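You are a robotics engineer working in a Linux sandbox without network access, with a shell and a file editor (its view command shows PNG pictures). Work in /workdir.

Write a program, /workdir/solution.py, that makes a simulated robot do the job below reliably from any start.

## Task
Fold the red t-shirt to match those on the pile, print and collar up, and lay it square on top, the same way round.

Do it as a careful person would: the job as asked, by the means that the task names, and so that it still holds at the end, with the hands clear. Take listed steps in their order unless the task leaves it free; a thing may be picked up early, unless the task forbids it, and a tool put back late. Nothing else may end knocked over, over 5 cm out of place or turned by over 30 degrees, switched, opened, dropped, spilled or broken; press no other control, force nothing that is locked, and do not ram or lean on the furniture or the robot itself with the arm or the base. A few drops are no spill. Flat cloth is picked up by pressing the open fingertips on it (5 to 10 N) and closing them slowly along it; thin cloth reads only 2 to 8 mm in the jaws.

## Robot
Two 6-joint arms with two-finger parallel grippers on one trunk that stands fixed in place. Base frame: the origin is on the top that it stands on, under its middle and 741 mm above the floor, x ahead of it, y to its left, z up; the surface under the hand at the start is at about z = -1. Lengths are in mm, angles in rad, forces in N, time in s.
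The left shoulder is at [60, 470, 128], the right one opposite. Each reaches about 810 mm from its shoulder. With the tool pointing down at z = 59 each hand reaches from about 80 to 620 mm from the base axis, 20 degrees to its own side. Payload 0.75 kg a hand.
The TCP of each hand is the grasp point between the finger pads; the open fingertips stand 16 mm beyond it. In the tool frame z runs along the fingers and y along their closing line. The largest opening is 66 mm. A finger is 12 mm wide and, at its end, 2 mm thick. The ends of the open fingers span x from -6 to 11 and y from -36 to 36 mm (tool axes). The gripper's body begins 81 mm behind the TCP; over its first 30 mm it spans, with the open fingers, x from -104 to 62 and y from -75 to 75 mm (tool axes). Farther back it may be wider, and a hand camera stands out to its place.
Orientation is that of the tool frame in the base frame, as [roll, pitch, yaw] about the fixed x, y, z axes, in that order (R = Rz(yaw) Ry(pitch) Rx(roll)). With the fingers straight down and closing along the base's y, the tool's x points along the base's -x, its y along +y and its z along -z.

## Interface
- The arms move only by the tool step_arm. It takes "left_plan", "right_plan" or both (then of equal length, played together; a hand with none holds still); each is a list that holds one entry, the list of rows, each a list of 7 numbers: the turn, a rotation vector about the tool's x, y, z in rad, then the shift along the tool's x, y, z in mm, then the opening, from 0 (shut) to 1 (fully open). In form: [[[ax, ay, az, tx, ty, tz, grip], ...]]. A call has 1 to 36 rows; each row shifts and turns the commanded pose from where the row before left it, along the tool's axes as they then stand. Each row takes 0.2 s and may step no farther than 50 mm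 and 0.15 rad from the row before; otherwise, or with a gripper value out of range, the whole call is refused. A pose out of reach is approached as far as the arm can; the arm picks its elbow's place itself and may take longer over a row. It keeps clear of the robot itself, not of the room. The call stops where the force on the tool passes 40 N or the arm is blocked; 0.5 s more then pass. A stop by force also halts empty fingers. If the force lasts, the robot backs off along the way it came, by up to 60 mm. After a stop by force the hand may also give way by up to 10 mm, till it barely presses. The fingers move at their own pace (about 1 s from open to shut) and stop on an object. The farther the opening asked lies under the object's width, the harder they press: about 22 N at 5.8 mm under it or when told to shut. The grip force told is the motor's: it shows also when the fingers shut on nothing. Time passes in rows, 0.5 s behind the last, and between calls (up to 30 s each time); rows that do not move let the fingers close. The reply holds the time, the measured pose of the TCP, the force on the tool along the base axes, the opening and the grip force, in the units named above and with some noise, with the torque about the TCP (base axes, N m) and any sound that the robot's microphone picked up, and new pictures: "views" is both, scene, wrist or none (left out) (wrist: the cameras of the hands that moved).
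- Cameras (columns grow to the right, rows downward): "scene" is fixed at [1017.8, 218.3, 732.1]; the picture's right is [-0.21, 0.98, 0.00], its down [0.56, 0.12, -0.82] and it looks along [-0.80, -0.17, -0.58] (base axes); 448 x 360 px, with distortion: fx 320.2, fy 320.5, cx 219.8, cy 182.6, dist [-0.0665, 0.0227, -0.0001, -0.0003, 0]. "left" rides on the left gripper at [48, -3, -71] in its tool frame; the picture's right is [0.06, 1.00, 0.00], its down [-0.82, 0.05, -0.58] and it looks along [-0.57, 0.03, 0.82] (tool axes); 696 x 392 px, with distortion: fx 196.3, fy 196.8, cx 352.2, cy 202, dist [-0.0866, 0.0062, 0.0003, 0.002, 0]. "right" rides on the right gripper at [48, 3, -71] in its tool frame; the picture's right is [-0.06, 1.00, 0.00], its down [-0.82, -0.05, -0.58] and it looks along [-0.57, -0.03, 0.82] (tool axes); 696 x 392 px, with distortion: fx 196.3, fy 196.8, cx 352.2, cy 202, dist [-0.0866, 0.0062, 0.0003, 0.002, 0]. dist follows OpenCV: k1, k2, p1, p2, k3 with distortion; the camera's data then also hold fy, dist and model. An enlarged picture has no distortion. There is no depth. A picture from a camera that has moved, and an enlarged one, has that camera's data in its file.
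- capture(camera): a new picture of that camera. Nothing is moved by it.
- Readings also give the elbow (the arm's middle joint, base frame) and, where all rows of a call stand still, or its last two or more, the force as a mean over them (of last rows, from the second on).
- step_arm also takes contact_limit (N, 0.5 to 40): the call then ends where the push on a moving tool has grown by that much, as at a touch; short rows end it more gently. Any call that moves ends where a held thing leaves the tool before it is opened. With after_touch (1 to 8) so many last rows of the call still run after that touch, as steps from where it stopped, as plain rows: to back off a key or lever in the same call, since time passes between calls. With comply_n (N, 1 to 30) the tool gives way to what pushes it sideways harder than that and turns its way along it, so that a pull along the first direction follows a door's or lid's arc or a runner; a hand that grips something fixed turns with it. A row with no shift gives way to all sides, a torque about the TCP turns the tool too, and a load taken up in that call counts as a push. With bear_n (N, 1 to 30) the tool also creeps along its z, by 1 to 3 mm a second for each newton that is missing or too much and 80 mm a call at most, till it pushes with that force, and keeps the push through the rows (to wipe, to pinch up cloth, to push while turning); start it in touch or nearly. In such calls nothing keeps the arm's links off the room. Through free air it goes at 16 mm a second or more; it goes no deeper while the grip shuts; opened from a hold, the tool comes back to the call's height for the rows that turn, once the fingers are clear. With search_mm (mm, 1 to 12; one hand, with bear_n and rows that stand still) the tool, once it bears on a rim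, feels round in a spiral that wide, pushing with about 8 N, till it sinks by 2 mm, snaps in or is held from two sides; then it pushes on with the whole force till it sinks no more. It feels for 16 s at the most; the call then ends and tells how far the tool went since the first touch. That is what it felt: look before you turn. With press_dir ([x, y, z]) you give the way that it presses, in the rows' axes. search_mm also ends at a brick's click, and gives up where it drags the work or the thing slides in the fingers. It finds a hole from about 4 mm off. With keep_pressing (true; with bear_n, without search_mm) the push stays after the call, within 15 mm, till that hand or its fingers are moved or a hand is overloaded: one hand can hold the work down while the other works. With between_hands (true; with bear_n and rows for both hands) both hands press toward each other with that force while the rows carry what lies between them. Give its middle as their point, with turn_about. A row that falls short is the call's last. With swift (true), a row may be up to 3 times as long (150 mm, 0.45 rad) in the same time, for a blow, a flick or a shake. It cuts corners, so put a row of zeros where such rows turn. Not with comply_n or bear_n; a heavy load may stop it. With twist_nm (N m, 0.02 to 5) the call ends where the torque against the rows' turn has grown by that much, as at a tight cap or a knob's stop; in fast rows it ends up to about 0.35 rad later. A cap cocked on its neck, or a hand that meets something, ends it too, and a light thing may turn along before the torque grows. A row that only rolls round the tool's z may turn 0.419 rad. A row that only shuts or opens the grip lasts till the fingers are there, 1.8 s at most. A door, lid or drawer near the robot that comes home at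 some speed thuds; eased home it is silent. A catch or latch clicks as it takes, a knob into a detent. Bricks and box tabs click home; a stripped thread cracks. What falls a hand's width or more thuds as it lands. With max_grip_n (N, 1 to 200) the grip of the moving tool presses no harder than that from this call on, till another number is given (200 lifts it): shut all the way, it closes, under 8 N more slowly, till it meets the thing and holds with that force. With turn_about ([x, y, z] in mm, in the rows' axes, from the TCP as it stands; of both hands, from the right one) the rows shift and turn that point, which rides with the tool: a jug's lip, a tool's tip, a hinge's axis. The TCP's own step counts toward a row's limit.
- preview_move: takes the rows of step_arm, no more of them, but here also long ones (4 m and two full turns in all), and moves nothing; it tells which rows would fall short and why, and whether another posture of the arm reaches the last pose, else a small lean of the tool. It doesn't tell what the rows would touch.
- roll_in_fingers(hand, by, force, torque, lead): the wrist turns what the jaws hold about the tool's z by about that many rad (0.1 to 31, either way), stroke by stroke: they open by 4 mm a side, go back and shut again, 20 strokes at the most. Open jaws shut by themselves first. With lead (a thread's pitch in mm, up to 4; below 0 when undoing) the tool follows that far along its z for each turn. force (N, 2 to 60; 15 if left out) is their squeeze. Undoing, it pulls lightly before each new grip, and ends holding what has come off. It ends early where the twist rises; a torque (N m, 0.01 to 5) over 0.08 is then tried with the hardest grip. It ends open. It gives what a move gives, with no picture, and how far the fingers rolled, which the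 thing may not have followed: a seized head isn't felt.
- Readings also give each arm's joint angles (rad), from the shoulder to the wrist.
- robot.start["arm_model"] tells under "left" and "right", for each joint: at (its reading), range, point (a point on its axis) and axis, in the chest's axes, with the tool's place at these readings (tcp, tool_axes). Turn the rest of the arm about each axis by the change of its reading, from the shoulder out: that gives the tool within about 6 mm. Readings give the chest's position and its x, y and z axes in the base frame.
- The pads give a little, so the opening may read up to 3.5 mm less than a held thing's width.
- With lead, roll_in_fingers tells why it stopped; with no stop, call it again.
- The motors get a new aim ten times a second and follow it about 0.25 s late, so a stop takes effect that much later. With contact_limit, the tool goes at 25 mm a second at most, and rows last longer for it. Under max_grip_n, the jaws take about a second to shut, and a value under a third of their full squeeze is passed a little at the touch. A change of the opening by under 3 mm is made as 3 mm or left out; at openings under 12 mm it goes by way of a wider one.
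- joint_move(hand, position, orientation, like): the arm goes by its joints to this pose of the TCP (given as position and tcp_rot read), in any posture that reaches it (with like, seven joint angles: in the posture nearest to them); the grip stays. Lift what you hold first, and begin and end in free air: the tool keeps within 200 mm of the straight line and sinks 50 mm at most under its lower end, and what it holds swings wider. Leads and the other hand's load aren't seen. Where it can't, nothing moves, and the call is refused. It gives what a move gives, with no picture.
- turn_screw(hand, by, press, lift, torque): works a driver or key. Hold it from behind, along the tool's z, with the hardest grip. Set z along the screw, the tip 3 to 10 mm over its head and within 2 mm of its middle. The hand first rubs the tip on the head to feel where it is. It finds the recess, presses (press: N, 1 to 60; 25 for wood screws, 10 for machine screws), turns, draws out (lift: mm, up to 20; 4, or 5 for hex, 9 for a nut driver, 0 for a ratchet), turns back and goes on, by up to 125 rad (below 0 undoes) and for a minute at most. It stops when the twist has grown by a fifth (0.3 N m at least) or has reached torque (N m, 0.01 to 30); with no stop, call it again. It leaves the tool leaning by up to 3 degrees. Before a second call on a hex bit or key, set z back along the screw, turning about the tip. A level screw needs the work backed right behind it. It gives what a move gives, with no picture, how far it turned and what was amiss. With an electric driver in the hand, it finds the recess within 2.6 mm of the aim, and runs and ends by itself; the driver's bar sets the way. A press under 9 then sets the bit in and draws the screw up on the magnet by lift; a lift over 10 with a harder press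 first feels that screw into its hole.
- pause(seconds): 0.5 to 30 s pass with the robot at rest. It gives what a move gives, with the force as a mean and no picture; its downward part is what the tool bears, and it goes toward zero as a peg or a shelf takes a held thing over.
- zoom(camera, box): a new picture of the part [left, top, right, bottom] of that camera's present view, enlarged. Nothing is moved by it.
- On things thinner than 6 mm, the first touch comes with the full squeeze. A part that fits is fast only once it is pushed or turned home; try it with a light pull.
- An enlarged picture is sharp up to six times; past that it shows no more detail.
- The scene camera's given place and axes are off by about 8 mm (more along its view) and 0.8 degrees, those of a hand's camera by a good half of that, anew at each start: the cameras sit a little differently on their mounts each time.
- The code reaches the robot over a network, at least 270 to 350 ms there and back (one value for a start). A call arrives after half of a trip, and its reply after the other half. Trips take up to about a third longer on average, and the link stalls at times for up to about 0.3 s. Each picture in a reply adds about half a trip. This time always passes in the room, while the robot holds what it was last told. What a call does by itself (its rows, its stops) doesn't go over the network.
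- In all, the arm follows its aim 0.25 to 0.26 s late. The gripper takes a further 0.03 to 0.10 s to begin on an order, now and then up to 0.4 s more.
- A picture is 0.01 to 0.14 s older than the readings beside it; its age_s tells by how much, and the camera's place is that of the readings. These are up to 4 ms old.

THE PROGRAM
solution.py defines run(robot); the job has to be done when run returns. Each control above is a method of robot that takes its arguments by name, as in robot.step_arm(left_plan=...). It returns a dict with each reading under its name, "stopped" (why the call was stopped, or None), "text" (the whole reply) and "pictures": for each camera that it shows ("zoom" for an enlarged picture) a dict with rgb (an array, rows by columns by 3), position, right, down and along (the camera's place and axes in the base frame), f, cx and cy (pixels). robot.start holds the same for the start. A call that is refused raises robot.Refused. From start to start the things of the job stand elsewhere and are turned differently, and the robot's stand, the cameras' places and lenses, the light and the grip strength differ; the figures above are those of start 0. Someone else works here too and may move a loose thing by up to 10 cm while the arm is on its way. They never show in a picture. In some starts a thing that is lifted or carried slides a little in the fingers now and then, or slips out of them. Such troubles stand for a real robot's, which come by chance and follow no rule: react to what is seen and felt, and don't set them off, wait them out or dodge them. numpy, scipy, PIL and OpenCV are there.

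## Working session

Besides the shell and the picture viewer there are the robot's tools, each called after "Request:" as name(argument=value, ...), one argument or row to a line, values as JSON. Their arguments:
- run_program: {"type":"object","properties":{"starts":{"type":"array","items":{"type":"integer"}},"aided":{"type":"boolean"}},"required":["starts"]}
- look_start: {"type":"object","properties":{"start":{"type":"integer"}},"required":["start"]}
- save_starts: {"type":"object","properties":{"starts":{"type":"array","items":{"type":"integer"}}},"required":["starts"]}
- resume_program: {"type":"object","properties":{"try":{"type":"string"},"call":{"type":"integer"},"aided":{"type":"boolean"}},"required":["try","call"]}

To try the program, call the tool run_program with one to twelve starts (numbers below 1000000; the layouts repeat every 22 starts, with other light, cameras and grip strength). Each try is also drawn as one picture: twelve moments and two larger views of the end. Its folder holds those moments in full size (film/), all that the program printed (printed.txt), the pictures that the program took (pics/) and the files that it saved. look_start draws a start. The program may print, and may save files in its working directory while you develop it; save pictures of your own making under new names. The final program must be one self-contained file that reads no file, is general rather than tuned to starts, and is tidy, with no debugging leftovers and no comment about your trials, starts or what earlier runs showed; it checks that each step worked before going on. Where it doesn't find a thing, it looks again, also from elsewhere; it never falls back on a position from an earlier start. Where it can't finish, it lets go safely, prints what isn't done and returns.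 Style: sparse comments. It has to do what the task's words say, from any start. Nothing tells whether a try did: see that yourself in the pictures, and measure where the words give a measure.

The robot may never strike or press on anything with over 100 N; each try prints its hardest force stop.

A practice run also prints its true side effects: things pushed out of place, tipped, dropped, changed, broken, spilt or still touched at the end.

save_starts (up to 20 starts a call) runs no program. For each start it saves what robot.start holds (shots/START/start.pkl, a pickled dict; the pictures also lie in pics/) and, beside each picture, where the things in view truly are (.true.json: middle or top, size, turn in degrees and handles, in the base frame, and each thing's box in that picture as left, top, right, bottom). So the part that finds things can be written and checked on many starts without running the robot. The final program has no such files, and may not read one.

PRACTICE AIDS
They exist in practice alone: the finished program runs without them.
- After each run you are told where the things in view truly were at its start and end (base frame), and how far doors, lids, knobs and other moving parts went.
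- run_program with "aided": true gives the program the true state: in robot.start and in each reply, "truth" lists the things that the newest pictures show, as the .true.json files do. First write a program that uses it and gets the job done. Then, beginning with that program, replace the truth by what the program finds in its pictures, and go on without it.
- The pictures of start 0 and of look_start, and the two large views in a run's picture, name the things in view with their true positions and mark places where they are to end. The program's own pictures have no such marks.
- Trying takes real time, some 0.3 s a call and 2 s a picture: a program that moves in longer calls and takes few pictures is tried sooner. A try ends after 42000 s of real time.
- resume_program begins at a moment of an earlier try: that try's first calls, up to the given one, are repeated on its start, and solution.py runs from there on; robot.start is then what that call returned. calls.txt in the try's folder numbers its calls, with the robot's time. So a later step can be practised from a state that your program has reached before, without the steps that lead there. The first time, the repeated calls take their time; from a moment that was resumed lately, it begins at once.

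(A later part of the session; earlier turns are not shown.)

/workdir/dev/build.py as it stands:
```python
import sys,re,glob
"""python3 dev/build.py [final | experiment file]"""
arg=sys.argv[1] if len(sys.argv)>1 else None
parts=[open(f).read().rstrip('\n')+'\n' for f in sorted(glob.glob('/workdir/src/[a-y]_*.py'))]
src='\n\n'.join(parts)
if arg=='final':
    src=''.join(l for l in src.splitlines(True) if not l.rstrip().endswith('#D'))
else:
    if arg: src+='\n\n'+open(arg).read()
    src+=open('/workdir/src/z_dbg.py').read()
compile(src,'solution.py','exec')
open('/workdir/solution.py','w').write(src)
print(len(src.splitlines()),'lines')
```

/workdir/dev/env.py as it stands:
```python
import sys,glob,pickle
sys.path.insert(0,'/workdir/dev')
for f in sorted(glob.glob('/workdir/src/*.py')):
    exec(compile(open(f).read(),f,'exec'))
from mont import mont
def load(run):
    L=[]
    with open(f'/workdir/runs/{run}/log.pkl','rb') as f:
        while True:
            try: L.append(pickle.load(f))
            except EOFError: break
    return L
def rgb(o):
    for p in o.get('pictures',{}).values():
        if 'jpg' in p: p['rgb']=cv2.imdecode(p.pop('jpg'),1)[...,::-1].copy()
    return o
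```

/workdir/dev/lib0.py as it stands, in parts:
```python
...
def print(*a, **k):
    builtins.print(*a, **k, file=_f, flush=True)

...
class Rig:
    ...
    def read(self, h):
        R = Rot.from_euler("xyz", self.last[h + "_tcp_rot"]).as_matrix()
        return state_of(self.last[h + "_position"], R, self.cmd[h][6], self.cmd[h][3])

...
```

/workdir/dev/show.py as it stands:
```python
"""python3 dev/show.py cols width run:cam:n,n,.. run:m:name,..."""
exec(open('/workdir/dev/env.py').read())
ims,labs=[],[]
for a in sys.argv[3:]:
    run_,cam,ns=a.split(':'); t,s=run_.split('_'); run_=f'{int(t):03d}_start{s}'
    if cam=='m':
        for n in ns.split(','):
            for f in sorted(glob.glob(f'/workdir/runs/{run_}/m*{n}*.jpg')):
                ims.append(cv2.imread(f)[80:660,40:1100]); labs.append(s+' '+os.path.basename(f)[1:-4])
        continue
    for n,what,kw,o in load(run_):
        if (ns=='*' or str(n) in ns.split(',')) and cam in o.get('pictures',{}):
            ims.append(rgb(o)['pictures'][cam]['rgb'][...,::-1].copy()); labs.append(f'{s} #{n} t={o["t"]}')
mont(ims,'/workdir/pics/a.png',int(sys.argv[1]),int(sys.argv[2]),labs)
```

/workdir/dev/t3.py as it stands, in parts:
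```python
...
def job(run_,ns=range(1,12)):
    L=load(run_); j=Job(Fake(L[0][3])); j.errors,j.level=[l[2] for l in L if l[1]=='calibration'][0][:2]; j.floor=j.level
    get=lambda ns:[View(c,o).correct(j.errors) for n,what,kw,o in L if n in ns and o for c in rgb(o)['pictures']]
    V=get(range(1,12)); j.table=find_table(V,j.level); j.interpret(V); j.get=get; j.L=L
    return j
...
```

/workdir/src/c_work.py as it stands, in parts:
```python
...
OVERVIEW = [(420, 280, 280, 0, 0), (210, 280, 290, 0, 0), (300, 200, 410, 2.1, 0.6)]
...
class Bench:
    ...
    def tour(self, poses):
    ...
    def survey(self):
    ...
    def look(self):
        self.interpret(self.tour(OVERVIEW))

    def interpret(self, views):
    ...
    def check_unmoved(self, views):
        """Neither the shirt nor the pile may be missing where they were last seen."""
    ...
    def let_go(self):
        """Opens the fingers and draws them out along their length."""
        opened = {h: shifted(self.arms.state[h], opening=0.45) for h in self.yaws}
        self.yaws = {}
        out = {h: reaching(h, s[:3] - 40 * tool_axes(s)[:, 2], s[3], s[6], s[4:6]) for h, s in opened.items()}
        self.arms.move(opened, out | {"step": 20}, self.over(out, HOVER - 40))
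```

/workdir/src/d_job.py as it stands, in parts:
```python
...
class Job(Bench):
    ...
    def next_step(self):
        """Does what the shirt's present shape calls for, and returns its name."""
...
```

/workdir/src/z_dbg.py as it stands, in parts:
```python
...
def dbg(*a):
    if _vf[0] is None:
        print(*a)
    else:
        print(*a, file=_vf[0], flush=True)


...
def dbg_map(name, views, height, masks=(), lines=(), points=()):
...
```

```bash
cd /workdir && cat > dev/e5.py <<'E'
def experiment(robot):
    j = Job(robot)
    j.survey()
    done = []
    for k in range(7):
        try:
            what = j.next_step()
        except Setback as e:
            what = "!" + str(e)[:40]; dbg("SETBACK", e)
            if j.yaws: j.let_go()
        done.append(what)
        if what == "stack":
            dbg_map("end", j.tour(OVERVIEW), j.pile.height + 12, [], [j.pile])
            break
        j.look()
        if done.count("shake") > 1 or done.count("turn") > 2 or sum(w[0] == "!" for w in done) > 1 or time.time() - _t0 > 3300: break
    print(*done, j.arms.reply["t"])
E
cat > /tmp/c.py <<'E'
exec(open('/workdir/dev/t3.py').read().split("if __name__")[0])
dbg_move=lambda *a:None
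for r in ('007_start16','007_start61','007_start5','007_start14'):
    j=job(r); j.check_unmoved(j.get((12,)))
    m=j.mask; j.mask=np.roll(m,12,0)
    try: j.check_unmoved(j.get((12,)))
    except Setback as e: print(e)
    if r[-2:] in ('16','61'):
        j.interpret(j.get((23,24,25))); j.check_unmoved=lambda v:None; dbg_map=lambda *a:None; print(j.next_step())
E
python3 /tmp/c.py | cut -c1-250; python3 dev/build.py dev/e5.py
```

```text
look 0 area 27237.5 pile [351. 289.] 154.0 204 224 36
unmoved shirt 0.0
unmoved pile 0.0
unmoved shirt 1268.75
the shirt has been moved
look 0 area 109150.0 pile [351. 290.] 155.0 206 224 36
box [ 355. -175.] -86.0 301 346 1.05 ink 3462.5
flanks [([189.0, -18.0], 6, 1, 2, 339, 297)]
turn_over True [520.  55.] -90.0 50 {'left': np.float64(-1.67), 'right': np.float64(0.75)}
plan 0.95 3 ["stop 2 each other {'left': [212.2, -21.4, 206.3, -0.0, 0.0, -0.1], 'right': [427.3, 3.8, 206.3, 0.9, 0.3, 0.3]}"] {'left': [216.19, -29.23, -3.69, 0.1, 0.01, -0.06, 0.65], 'right': [426.26, 23.15, -3.69, 0.56, 0.2, 0.06, 0.65]}
turn
look 0 area 27056.25 pile [334. 327.] 155.0 206 223 34
unmoved shirt 0.0
unmoved pile 0.0
unmoved shirt 625.0
the shirt has been moved
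look 0 area 93643.75 pile [334. 328.] 155.0 204 222 34
box [ 331. -141.] -87.0 271 339 1.02 ink 1525.0
flanks [([186.0, 19.0], 3, 1, 4, 333, 271)]
turn_over True [520.  55.] -90.0 50 {'left': np.float64(-1.63), 'right': np.float64(0.61)}
plan 1.47 5 ["stop 1 each other {'left': [220.6, -4.0, 99.7, 0.1, 0.0, -0.0], 'right': [427.7, 54.4, 99.7, 1.0, 0.3, 0.3]}"] {'left': [220.63, -3.98, -2.85, -0.47, -0.03, -0.05, 0.65], 'right': [427.7, 54.35, -2.85, 0.96, 0.22, 0.21, 0.65]}
turn
look 0 area 29893.75 pile [261. 221.] -174.0 205 225 36
unmoved shirt 0.0
unmoved pile 0.0
unmoved shirt 918.75
the shirt has been moved
look 0 area 28237.5 pile [225. 198.] 149.0 204 225 36
unmoved shirt 0.0
unmoved pile 0.0
unmoved shirt 756.25
the shirt has been moved
1178 lines
```

Request:
run_program(
  starts=[121,61,116,113,14,119,128,114],
  aided=true,
)

```text
start 121: the program ran to its end; ended at 272 s after 66 calls; force stops 0; side effects: none; picture: runs/009_start121/film.png
truly, at the start (base frame, mm): red t-shirt middle [331.0, -61.0, 23.0], its own corners (two of the hem, then the upper outer ends) [[411.0, -61.0, -6.0], [334.0, -30.0, -2.0], [320.0, 25.0, -6.0], [407.0, -133.0, -6.0]], the middle of its top edge [229.0, -63.0, 2.0], 18% lying open; folded red t-shirt middle [325.0, 448.0, 24.0], turned 92.0 degrees; folded red t-shirt middle [316.0, 447.0, 3.0], turned 89.0 degrees
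truly, at the end (base frame, mm): red t-shirt middle [319.0, -142.0, 20.0], its own corners (two of the hem, then the upper outer ends) [[231.0, -52.0, 5.0], [277.0, -225.0, 26.0], [342.0, -163.0, 29.0], [278.0, -170.0, -3.0]], the middle of its top edge [249.0, -192.0, 22.0], 21% lying open
shake turn side half !a move ended early: stopped in row 17 (l draw 271.7
real 3326 s

start 61: the program ran to its end; ended at 136 s after 32 calls; force stops 0; side effects: none; picture: runs/009_start61/film.png
truly, at the start (base frame, mm): red t-shirt middle [269.0, -83.0, 23.0], its own corners (two of the hem, then the upper outer ends) [[330.0, -135.0, -5.0], [292.0, -62.0, -2.0], [317.0, -11.0, -6.0], [280.0, -187.0, -6.0]], the middle of its top edge [191.0, -18.0, 2.0], 18% lying open; folded red t-shirt middle [337.0, 330.0, 24.0], turned 67.0 degrees; folded red t-shirt middle [327.0, 330.0, 3.0], turned 64.0 degrees
truly, at the end (base frame, mm): red t-shirt middle [372.0, -214.0, 3.0], its own corners (two of the hem, then the upper outer ends) [[216.0, -381.0, -5.0], [219.0, -48.0, 2.0], [479.0, -10.0, 4.0], [455.0, -423.0, 14.0]], the middle of its top edge [317.0, -208.0, -1.0], 56% lying open; folded red t-shirt middle [337.0, 330.0, 24.0], turned 67.0 degrees; folded red t-shirt middle [327.0, 330.0, 3.0], turned 64.0 degrees
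shake shake 134.9
real 1930 s

start 116: the program ran to its end; ended at 181 s after 42 calls; force stops 0; side effects: none; picture: runs/009_start116/film.png
truly, at the start (base frame, mm): red t-shirt middle [302.0, -158.0, 25.0], its own corners (two of the hem, then the upper outer ends) [[381.0, -168.0, -3.0], [309.0, -128.0, 0.0], [303.0, -71.0, -4.0], [368.0, -239.0, -4.0]], the middle of its top edge [201.0, -145.0, 4.0], 18% lying open; folded red t-shirt middle [192.0, 259.0, 26.0], turned 118.0 degrees; folded red t-shirt middle [186.0, 251.0, 5.0], turned 116.0 degrees
truly, at the end (base frame, mm): red t-shirt middle [416.0, -267.0, 8.0], its own corners (two of the hem, then the upper outer ends) [[474.0, 24.0, -3.0], [281.0, -182.0, -3.0], [419.0, -351.0, 20.0], [236.0, -247.0, 3.0]], the middle of its top edge [409.0, -385.0, 1.0], 49% lying open; folded red t-shirt middle [192.0, 259.0, 26.0], turned 118.0 degrees; folded red t-shirt middle [186.0, 251.0, 5.0], turned 116.0 degrees
shake !a move ended early: out of reach shake 180.2
real 2563 s

start 113: the program ran to its end; ended at 246 s after 61 calls; force stops 0; side effects: none; picture: runs/009_start113/film.png
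truly, at the start (base frame, mm): red t-shirt middle [319.0, -258.0, 24.0], its own corners (two of the hem, then the upper outer ends) [[399.0, -271.0, -4.0], [328.0, -229.0, -1.0], [323.0, -172.0, -5.0], [383.0, -342.0, -5.0]], the middle of its top edge [219.0, -244.0, 3.0], 18% lying open; folded red t-shirt middle [402.0, 345.0, 25.0], turned 113.0 degrees; folded red t-shirt middle [394.0, 337.0, 4.0], turned 111.0 degrees
truly, at the end (base frame, mm): red t-shirt middle [360.0, 347.0, 57.0], its own corners (two of the hem, then the upper outer ends) [[295.0, 240.0, 31.0], [256.0, 387.0, 18.0], [249.0, 350.0, 31.0], [377.0, 285.0, 51.0]], the middle of its top edge [321.0, 334.0, 37.0], 24% lying open; folded red t-shirt middle [402.0, 345.0, 25.0], turned 113.0 degrees; folded red t-shirt middle [394.0, 337.0, 4.0], turned 111.0 degrees
shake turn side half stack 245.8
real 3073 s

start 14: the program ran to its end; ended at 192 s after 48 calls; force stops 1, the hardest at 63 N; side effects: none; picture: runs/009_start14/film.png
truly, at the start (base frame, mm): red t-shirt middle [228.0, -171.0, 21.0], its own corners (two of the hem, then the upper outer ends) [[307.0, -158.0, -7.0], [227.0, -140.0, -4.0], [205.0, -87.0, -8.0], [314.0, -230.0, -8.0]], the middle of its top edge [127.0, -188.0, 1.0], 18% lying open; folded red t-shirt middle [230.0, 196.0, 22.0], turned 60.0 degrees; folded red t-shirt middle [220.0, 193.0, 2.0], turned 57.0 degrees
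truly, at the end (base frame, mm): red t-shirt middle [302.0, -191.0, 1.0], its own corners (two of the hem, then the upper outer ends) [[145.0, 22.0, -6.0], [439.0, -27.0, 13.0], [357.0, -205.0, 28.0], [80.0, -282.0, -4.0]], the middle of its top edge [349.0, -339.0, -7.0], 60% lying open; folded red t-shirt middle [230.0, 196.0, 22.0], turned 60.0 degrees; folded red t-shirt middle [220.0, 193.0, 2.0], turned 57.0 degrees
shake turn !a move ended early: stopped in row 7 (ri !a move ended early: out of reach 190.9
real 1712 s

start 119: the program ran to its end; ended at 272 s after 60 calls; force stops 0; side effects: none; picture: runs/009_start119/film.png
truly, at the start (base frame, mm): red t-shirt middle [117.0, 153.0, 26.0], its own corners (two of the hem, then the upper outer ends) [[39.0, 171.0, -2.0], [107.0, 124.0, 1.0], [108.0, 67.0, -3.0], [59.0, 241.0, -3.0]], the middle of its top edge [217.0, 132.0, 5.0], 18% lying open; folded red t-shirt middle [219.0, -259.0, 27.0], turned -104.0 degrees; folded red t-shirt middle [229.0, -260.0, 6.0], turned -106.0 degrees
truly, at the end (base frame, mm): red t-shirt middle [436.0, 238.0, 9.0], its own corners (two of the hem, then the upper outer ends) [[471.0, 18.0, 15.0], [292.0, 74.0, 2.0], [440.0, 327.0, 5.0], [273.0, 262.0, 7.0]], the middle of its top edge [496.0, 431.0, -2.0], 41% lying open; folded red t-shirt middle [219.0, -259.0, 27.0], turned -104.0 degrees; folded red t-shirt middle [229.0, -260.0, 6.0], turned -106.0 degrees
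shake turn turn side shake 271.5
real 3601 s

start 128: the program ran to its end; ended at 209 s after 51 calls; force stops 0; side effects: none; picture: runs/009_start128/film.png
truly, at the start (base frame, mm): red t-shirt middle [410.0, -240.0, 23.0], its own corners (two of the hem, then the upper outer ends) [[484.0, -270.0, -6.0], [424.0, -213.0, -3.0], [432.0, -157.0, -6.0], [454.0, -335.0, -6.0]], the middle of its top edge [314.0, -204.0, 2.0], 18% lying open; folded red t-shirt middle [294.0, 278.0, 24.0], turned 107.0 degrees; folded red t-shirt middle [284.0, 264.0, 3.0], turned 105.0 degrees
truly, at the end (base frame, mm): red t-shirt middle [373.0, -211.0, -1.0], its own corners (two of the hem, then the upper outer ends) [[194.0, 13.0, 0.0], [526.0, 40.0, -3.0], [493.0, -272.0, 7.0], [123.0, -330.0, -4.0]], the middle of its top edge [371.0, -331.0, -1.0], 81% lying open; folded red t-shirt middle [294.0, 278.0, 24.0], turned 107.0 degrees; folded red t-shirt middle [284.0, 264.0, 3.0], turned 105.0 degrees
draw shake turn !a move ended early: out of reach !a move ended early: out of reach 208.4
real 1850 s

start 114: the program ran to its end; ended at 267 s after 66 calls; force stops 0; side effects: none; picture: runs/009_start114/film.png
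truly, at the start (base frame, mm): red t-shirt middle [364.0, -283.0, 26.0], its own corners (two of the hem, then the upper outer ends) [[437.0, -317.0, -3.0], [380.0, -256.0, 0.0], [391.0, -201.0, -3.0], [403.0, -380.0, -3.0]], the middle of its top edge [271.0, -241.0, 5.0], 18% lying open; folded red t-shirt middle [322.0, 112.0, 27.0], turned 86.0 degrees
truly, at the end (base frame, mm): red t-shirt middle [367.0, -266.0, 4.0], its own corners (two of the hem, then the upper outer ends) [[486.0, -15.0, -3.0], [339.0, -205.0, -3.0], [486.0, -411.0, 7.0], [166.0, -126.0, 5.0]], the middle of its top edge [229.0, -403.0, -2.0], 63% lying open; folded red t-shirt middle [322.0, 112.0, 27.0], turned 86.0 degrees; folded red t-shirt middle [312.0, 115.0, 6.0], turned 83.0 degrees
draw shake turn draw draw shake 266.6
real 3268 s
```

```bash
cd /workdir && python3 dev/show.py 3 660 9_113:m:look,end 9_121:m:look && cut -c1-260 runs/009_start113/verbose.txt | grep -v tour
```

```text
calibration 4201 [1.  2.  7.7] -5.2
calibration 4849 [0.8 1.4 2.4] -5.0
calibration 4723 [0.8 1.3 2.2] -5.1
look 11 area 28631.25 pile [393. 346.] -158.0 199 221 36
[12] feel_table<survey t=46.4 real=87 rows=17 | l [185 208 120] e[2 1 2] F[0 0 3] w40.9 | r [ 469 -439  120] e[-5  1 -1] F[-6  0 -2] w40.9
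[13] feel_table<survey t=55.1 real=94 rows=23 stopped in row 22 (left hand): the force on the tool changed by as much as was asked; the commanded pose now l | l [185 208 -17] e[ 4  0 13] F[-1  2  6] w40.6 | r [ 469 -439  -17] e[1 2 9] F[2 1 5] w40.9
felt {'left': np.float64(0.5), 'right': np.float64(-3.0)}
[14] feel_table<survey t=56.6 real=96 rows=3 | l [185 208 120] e[-1  2 -8] F[-1 -1 -4] w40.9 | r [ 469 -439  120] e[ -4   0 -11] F[ 0  0 -2] w40.9
box [ 325. -267.] -56.0 149 203 0.95 ink 0.0
flanks []
pairs [(49, [302.0, -155.0], [412.0, -352.0]), (19, [208.0, -225.0], [412.0, -352.0]), (-39, [208.0, -225.0], [420.0, -270.0])]
shake_out -220 500
plan 1.26 0 [] {'left': [307.52, -174.36, -6.34, -1.32, 0.14, -0.53, 0.9], 'right': [395.39, -342.14, -6.34, -0.54, 0.0, -0.0, 0.9]}
[15] pinch<handle t=61.4 real=102 rows=11 | l [ 308 -174  119] e[ 3  3 -3] F[-4 12 -1] w58.1 | r [ 395 -342  119] e[ 0 -1 -5] F[7 1 0] w58.1
unmoved shirt 0.0
unmoved pile 0.0
[16] pinch<handle t=64.1 real=122 rows=4 | l [ 308 -174    8] e[4 0 3] F[ 1 -2  2] w58.1 | r [ 395 -342    8] e[0 0 4] F[1 1 2] w58.1
[17] carry<pinch t=68.6 real=256 rows=8 | l [ 308 -174   19] e[ -1   2 -15] F[-1  5 -1] w5.0 | r [ 395 -342   19] e[-6 -2 -7] F[ 0 -1 -4] w4.0
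[18] carry<handle t=74.7 real=472 rows=23 | l [300 -10 464] e[  4  -6 -15] F[ 1 -1 -4] w5.0 | r [ 300 -430  464] e[2 4 2] F[2 1 1] w4.0
[19] carry<handle t=79.5 real=632 rows=17 | l [500 -10   6] e[ 0  2 -2] F[-8  9  1] w4.6 | r [ 500 -430    6] e[-6  2 -1] F[-6  0  0] w4.0
[20] let_go<handle t=82.3 real=716 rows=5 | l [491  -1 129] e[ -1   1 -23] F[ 1 -1 -3] w29.7 | r [ 500 -430  131] e[ -3   0 -12] F[ 1  0 -3] w30.0
look 23 area 107050.0 pile [396. 347.] -157.0 208 229 36
box [ 358. -238.] -87.0 298 352 1.02 ink 2862.5
flanks [([197.0, -72.0], 4, 1, 3, 346, 295)]
turn_over True [520.  55.] -90.0 50 {'left': np.float64(-1.64), 'right': np.float64(1.08)}
plan 0.38 0 [] {'left': [223.3, -87.98, -6.34, 0.06, 0.0, -0.06, 0.65], 'right': [459.98, -40.86, -6.34, 0.49, 0.07, -0.03, 0.65]}
[24] pinch<handle t=100.1 real=749 rows=20 | l [223 -88 119] e[ 3  1 -1] F[-4 11 -3] w43.2 | r [460 -41 119] e[-1  0 -6] F[-9 -9 -4] w43.2
unmoved shirt 6.25
unmoved pile 0.0
[25] pinch<handle t=102.6 real=760 rows=4 | l [223 -88   9] e[3 0 4] F[ 0 -1  3] w43.2 | r [460 -41   9] e[-2 -2 -5] F[ -9 -10  -1] w43.2
[26] carry<pinch t=105.8 real=860 rows=8 | l [223 -88  19] e[ 0  2 -8] F[-2  6 -1] w3.0 | r [460 -41  19] e[  1  -5 -19] F[10 10  0] w3.6
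[27] carry<handle t=110.8 real=1020 rows=18 | l [280  81 442] e[ 4 -3 -8] F[-1  1 -5] w3.0 | r [ 280 -255  482] e[ 4  8 -5] F[ 1  0 -5] w3.6
[28] carry<handle t=116.8 real=1182 rows=23 | l [488  31  24] e[-2  2 -2] F[-9  8  0] w3.0 | r [ 528 -305   24] e[-6  0 -1] F[-7 -2 -1] w3.6
[29] carry<handle t=120.1 real=1290 rows=9 | l [415  31  12] e[ 3  3 -9] F[ 4 -7  0] w3.0 | r [ 375 -305   12] e[ 3 -1  5] F[1 1 2] w3.6
[30] let_go<handle t=122.9 real=1327 rows=5 | l [395  31 132] e[  0   3 -18] F[ 1  0 -3] w30.0 | r [ 355 -305  132] e[-2 -4 -7] F[ 0  1 -3] w29.4
look 33 area 128856.25 pile [395. 347.] -158.0 208 228 36
box [ 318. -179.] -89.0 270 461 1.03 ink 0.0
flanks [([174.0, 38.0], 275, -1, 3, 267, 464)]
fold_side {'left': array([-6.97559296, 23.99867619]), 'right': array([ 96.79823728, 330.2902906 ])} {'left': np.float64(-66.95646632929407), 'right': np.float64(-41.3458044869555)}
plan 0.15 0 [] {'left': [193.22, 15.84, -6.34, -1.49, 0.06, 0.01, 0.65], 'right': [115.42, -298.05, -6.34, -1.49, 0.06, 0.01, 0.65]}
[34] pinch<handle t=141.5 real=1347 rows=27 | l [193  16 119] e[2 3 0] F[-2  7 -2] w42.6 | r [ 115 -298  119] e[3 0 3] F[0 1 4] w44.2
unmoved shirt 575.0
unmoved pile 0.0
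[35] pinch<handle t=144.2 real=1349 rows=4 | l [193  16   9] e[3 0 4] F[-1 -1  3] w42.6 | r [ 115 -298    9] e[2 1 3] F[0 1 2] w44.2
[36] carry<pinch t=147.7 real=1393 rows=8 | l [193  16  19] e[  2   6 -15] F[ 1 -1 -3] w3.0 | r [ 115 -298   19] e[ 2 -5 -2] F[ 1 -2 -5] w2.6
[37] carry<handle t=151.5 real=1487 rows=12 | l [270  22  12] e[0 2 0] F[-6  7  0] w2.6 | r [ 348 -279   12] e[-4 -1  1] F[-5 -2  1] w2.6
[38] let_go<handle t=155.4 real=1621 rows=5 | l [290  24 132] e[  1   2 -12] F[-1  1 -2] w29.7 | r [ 368 -277  132] e[-2  1 -9] F[-1  0 -3] w29.7
look 41 area 97506.25 pile [396. 347.] -158.0 208 227 36
box [ 339. -177.] -88.0 212 465 0.99 ink 0.0
fold_in_half [ 339.33624221 -176.73151403] -1.53588974175501 212.36018574651558 465.1981255759912 233.5302813319019 185
plan 0.93 0 [] {'left': [244.14, 25.36, -6.34, 1.61, 0.1, 0.0, 0.65], 'right': [421.46, 32.11, -6.34, -1.54, -0.11, 0.35, 0.65]}
[42] pinch<fold_in_half t=170.0 real=1640 rows=9 | l [244  25 119] e[ 2  4 -1] F[-2  6 -1] w42.9 | r [421  32 119] e[-1 -1 -7] F[-7 -7 -2] w42.6
unmoved shirt 0.0
unmoved pile 0.0
[43] pinch<fold_in_half t=172.4 real=1649 rows=4 | l [244  25  10] e[ 3 -1  5] F[ 1 -1  2] w42.9 | r [421  32  10] e[1 0 0] F[2 1 3] w42.6
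[44] carry<pinch t=176.4 real=1790 rows=8 | l [244  25  19] e[  4   6 -13] F[ 2 -1 -4] w3.3 | r [421  32  19] e[ -7   1 -14] F[-6 -5 -1] w4.0
[45] carry<fold_in_half t=180.0 real=1903 rows=10 | l [250 118 189] e[ 4 -1 -4] F[ 3 -7  0] w3.3 | r [409 124 189] e[ -2   3 -28] F[ 0  0 -3] w4.0
collar end 48.530281331901904 56.867155224392
[46] carry<fold_in_half t=185.1 real=2049 rows=16 | l [ 261 -209   22] e[ 4  4 -2] F[-2 12  1] w3.3 | r [ 421 -204   22] e[-1  1 -2] F[4 2 1] w4.0
[47] let_go<fold_in_half t=188.1 real=2169 rows=5 | l [ 250 -189  139] e[  3   2 -23] F[ 0 -1 -4] w29.4 | r [ 429 -213  145] e[ -3   2 -12] F[ 1  1 -4] w29.7
look 50 area 51125.0 pile [396. 347.] -158.0 208 228 36
box [ 332. -117.] -89.0 227 234 0.96 ink 0.0
stack [ 331.67864165 -116.79431544] -1.5533430342749532 227.09486777339578 233.81753138485948 1.9417705888388266
plan 0.12 0 [] {'left': [329.92, -15.9, -6.34, -3.12, 0.0, -0.2, 1.0]}
[51] pinch<handle t=208.4 real=2191 rows=39 | l [328   1 141] e[ 1  3 -1] F[-4  7 -2] w66.0 | r [ 263 -458  299] e[1 4 2] F[3 0 2] w66.0
[52] pinch<handle t=209.9 real=2194 rows=39 | l [330 -16 119] e[ 3  3 -1] F[-5  8 -2] w66.0 | r [ 260 -480  290] e[1 5 3] F[2 1 2] w66.0
unmoved shirt 6.25
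unmoved pile 0.0
[53] pinch<handle t=212.5 real=2208 rows=4 | l [330 -16  14] e[3 0 4] F[ 1 -1  2] w66.0
[54] carry<pinch t=220.3 real=2540 rows=8 | l [330 -16  19] e[ -3   4 -15] F[ 2 -3 -4] w3.6
[55] carry<handle t=223.7 real=2670 rows=10 | l [ 332 -147  278] e[  5  -2 -26] F[ 4 -9  0] w3.6
[56] carry<handle t=228.7 real=2863 rows=19 | l [273 297 253] e[-1 -1  0] F[ 4 -4  2] w3.3
[57] carry<handle t=233.4 real=3016 rows=16 | l [481 382  48] e[-4 -1  0] F[-7  1  3] w3.3
[58] let_go<handle t=236.0 real=3060 rows=5 | l [502 391 166] e[ -1   1 -16] F[ 1  0 -3] w29.4
```

View /workdir/pics/a.png

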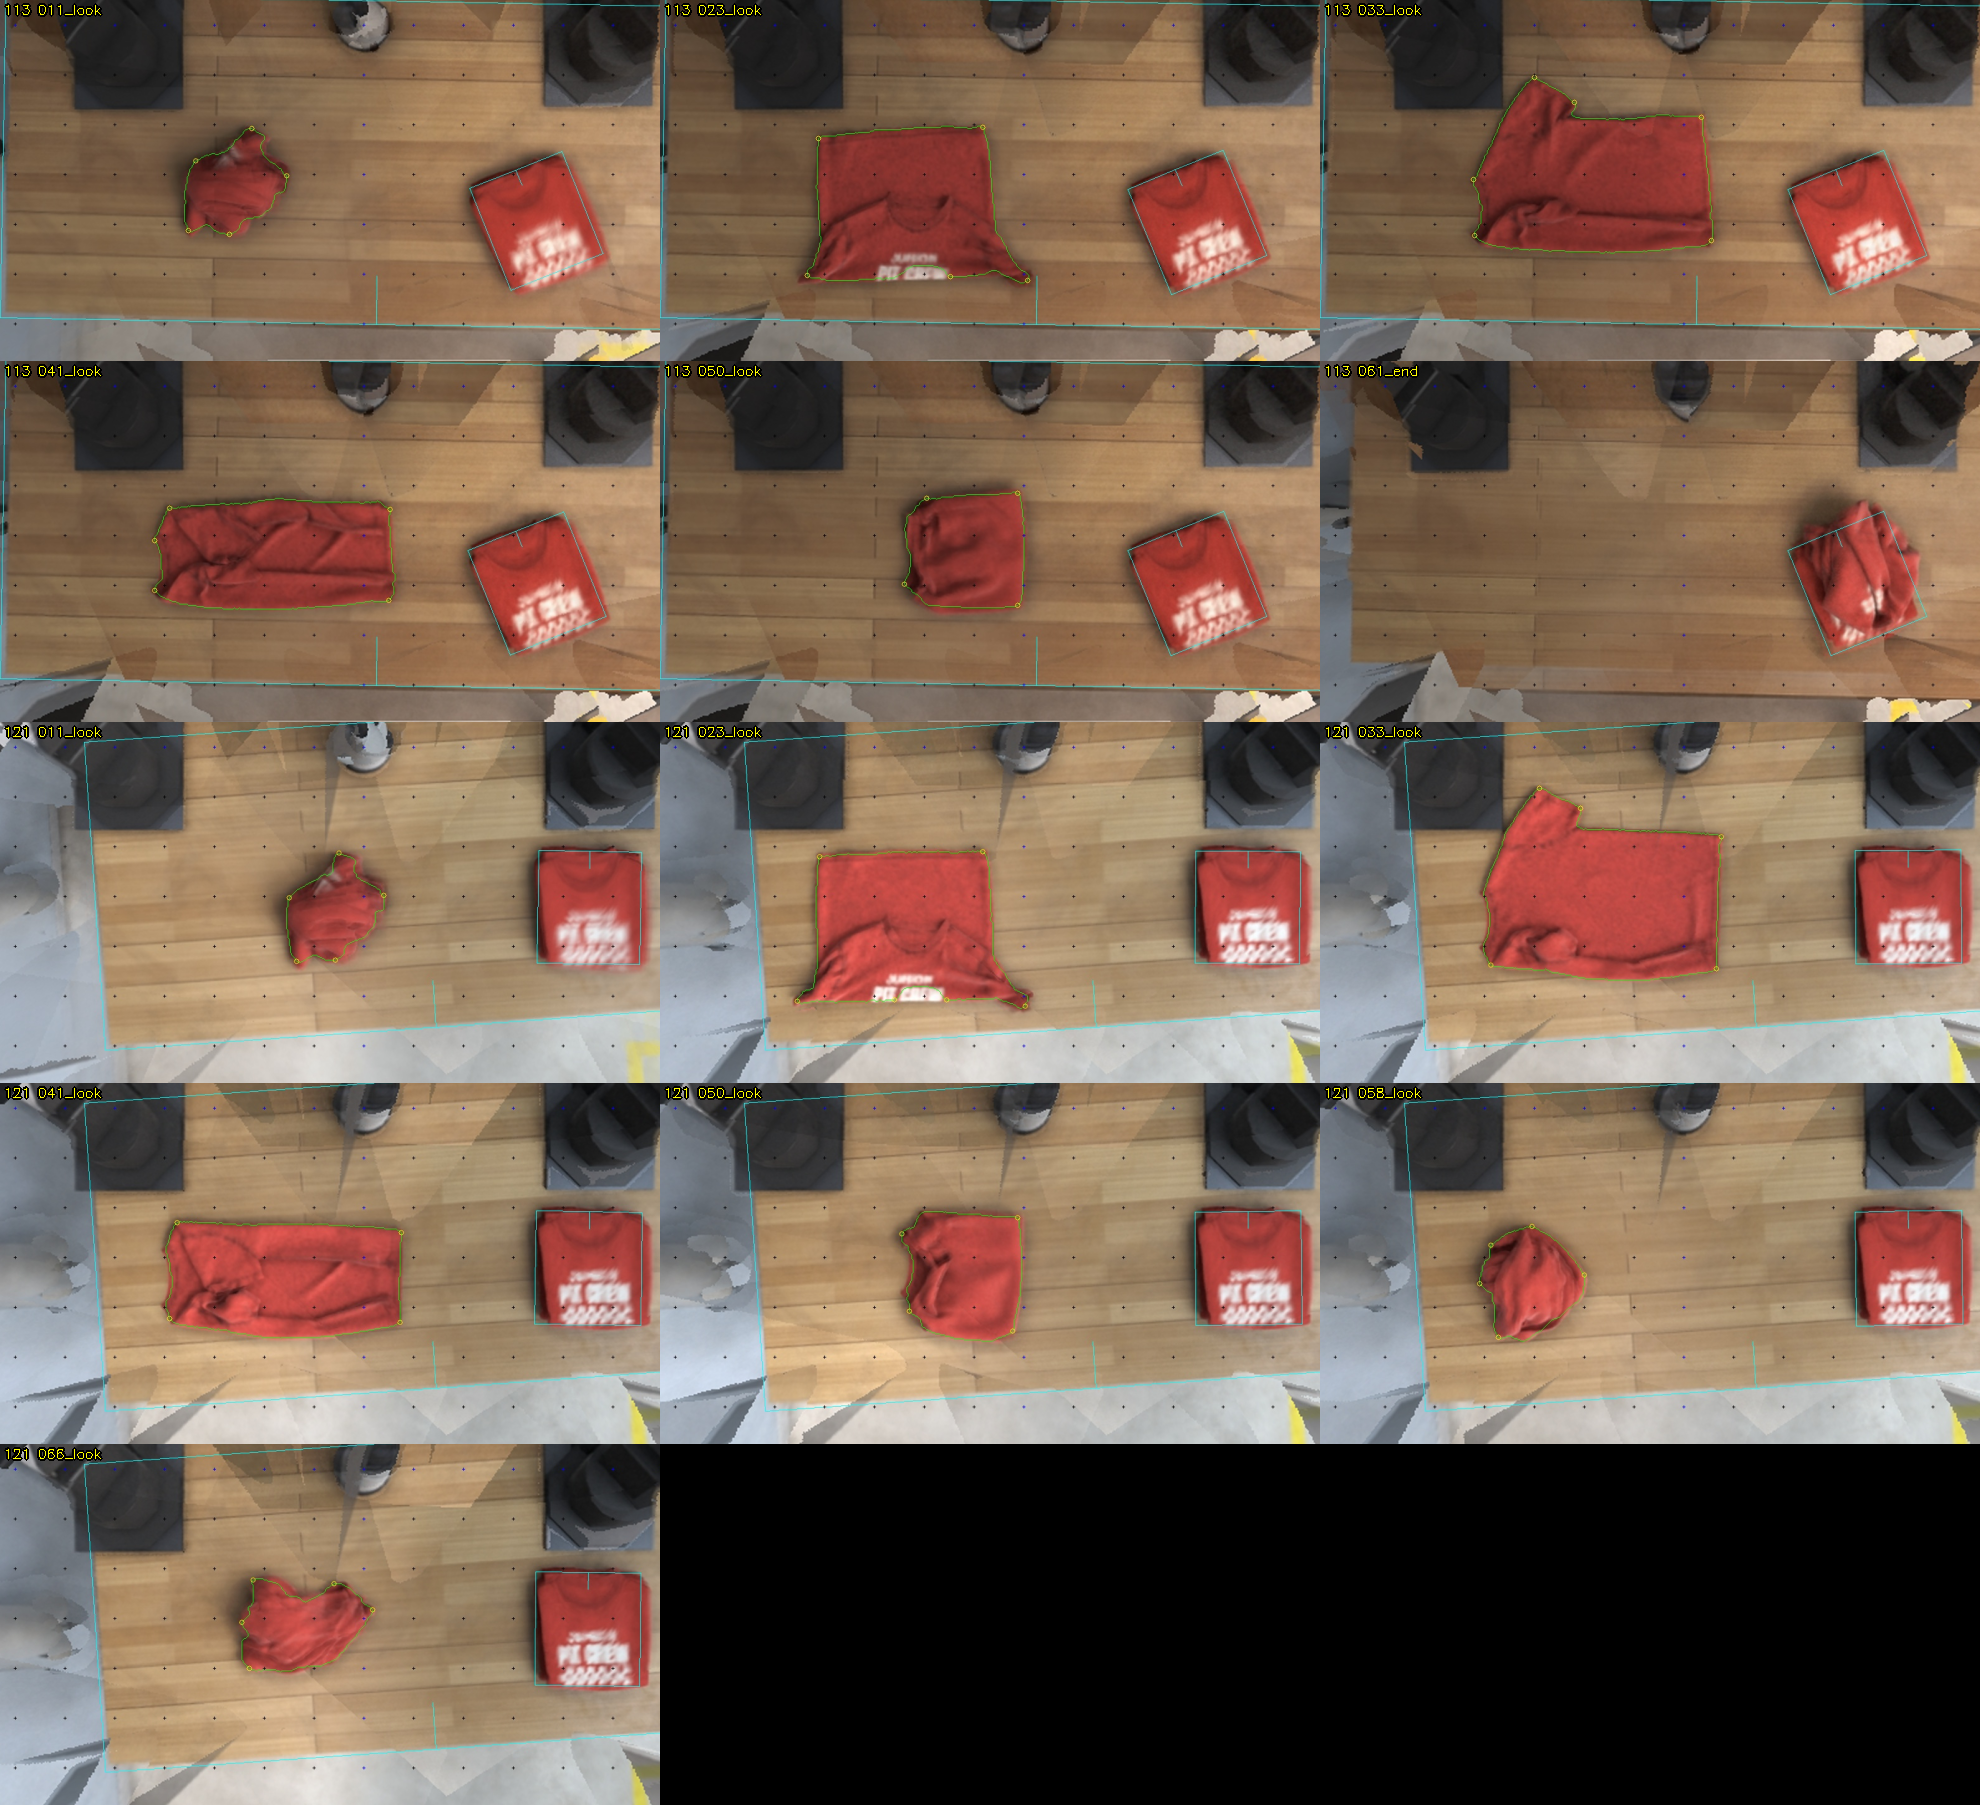

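```bash
cd /workdir && python3 dev/show.py 4 490 9_113:scene:27,28,29,37,44,45,46,50,54,55,56,57,61 9_121:scene:45,46,54 && grep -h -E "stopped|reach|SETBACK" runs/009_start*/verbose.txt | grep -v feel | cut -c1-420
```

```text
[30] let_go<handle t=131.6 real=1777 rows=5 left hand out of reach, approached as far as the arm can: row 1 (row 1: the arm can't take that pose from this | l [396  31 132] e[  -6  -28 -125] F[ 1 -2  4] w29.5 | r [ 356 -305  132] e[  22    1 -117] F[0 1 2] w30.2
SETBACK a move ended early: out of reach
[54] carry<handle t=228.0 real=2926 rows=23 stopped in row 17 (left hand): the held thing left the tool; the commanded pose is now the measured one | l [300 -10 464] e[  31  -97 -278] F[-2  7 -4] w0.0 | r [ 300 -430  464] e[32 99 69] F[3 1 7] w6.9
SETBACK a move ended early: stopped in row 17 (left hand): the held thing left the tool; the commanded pose is now the measured one
[43] pinch<handle t=176.6 real=1790 rows=4 right hand out of reach, approached as far as the arm can: row 4 (row 4: the arm would meet the robot's body;  | l [202  -9  10] e[ 2 -2  4] F[ 0 -1  2] w43.9 | r [ 196 -368   10] e[-1 -1 15] F[0 1 3] w41.8
SETBACK a move ended early: out of reach
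[48] pinch<handle t=198.0 real=1820 rows=4 right hand out of reach, approached as far as the arm can: row 4 (row 4: the arm would meet the robot's body;  | l [201  -9  10] e[ 0 -1 -1] F[ 0 -1  2] w42.7 | r [ 196 -369   10] e[ 0 -1 16] F[0 0 3] w42.7
SETBACK a move ended early: out of reach
[37] carry<pinch t=152.3 real=1530 rows=8 stops so far: 1, the hardest at 63 N stopped in row 7 (right hand): the force on the tool passed its limit at 63 N (the readings are from after the | l [163   3  17] e[  5   0 -23] F[2 0 6] w2.9 | r [ 138 -291   17] e[  1  -1 -24] F[ 0 -2  2] w43.5
SETBACK a move ended early: stopped in row 7 (right hand): the force on the tool passed its limit at 63 N (the readings are from after the stop); the commanded pose is now the measured one
[44] carry<pinch t=178.0 real=1643 rows=8 right hand out of reach, approached as far as the arm can: row 5 (row 5: the arm would meet the robot's body;  stops so far: 1, the hardest at 63 N | l [160   3  17] e[ -4  -1 -22] F[-1 -1  2] w42.0 | r [ 134 -300   17] e[  1   2 -17] F[1 1 3] w44.7
SETBACK a move ended early: out of reach
```

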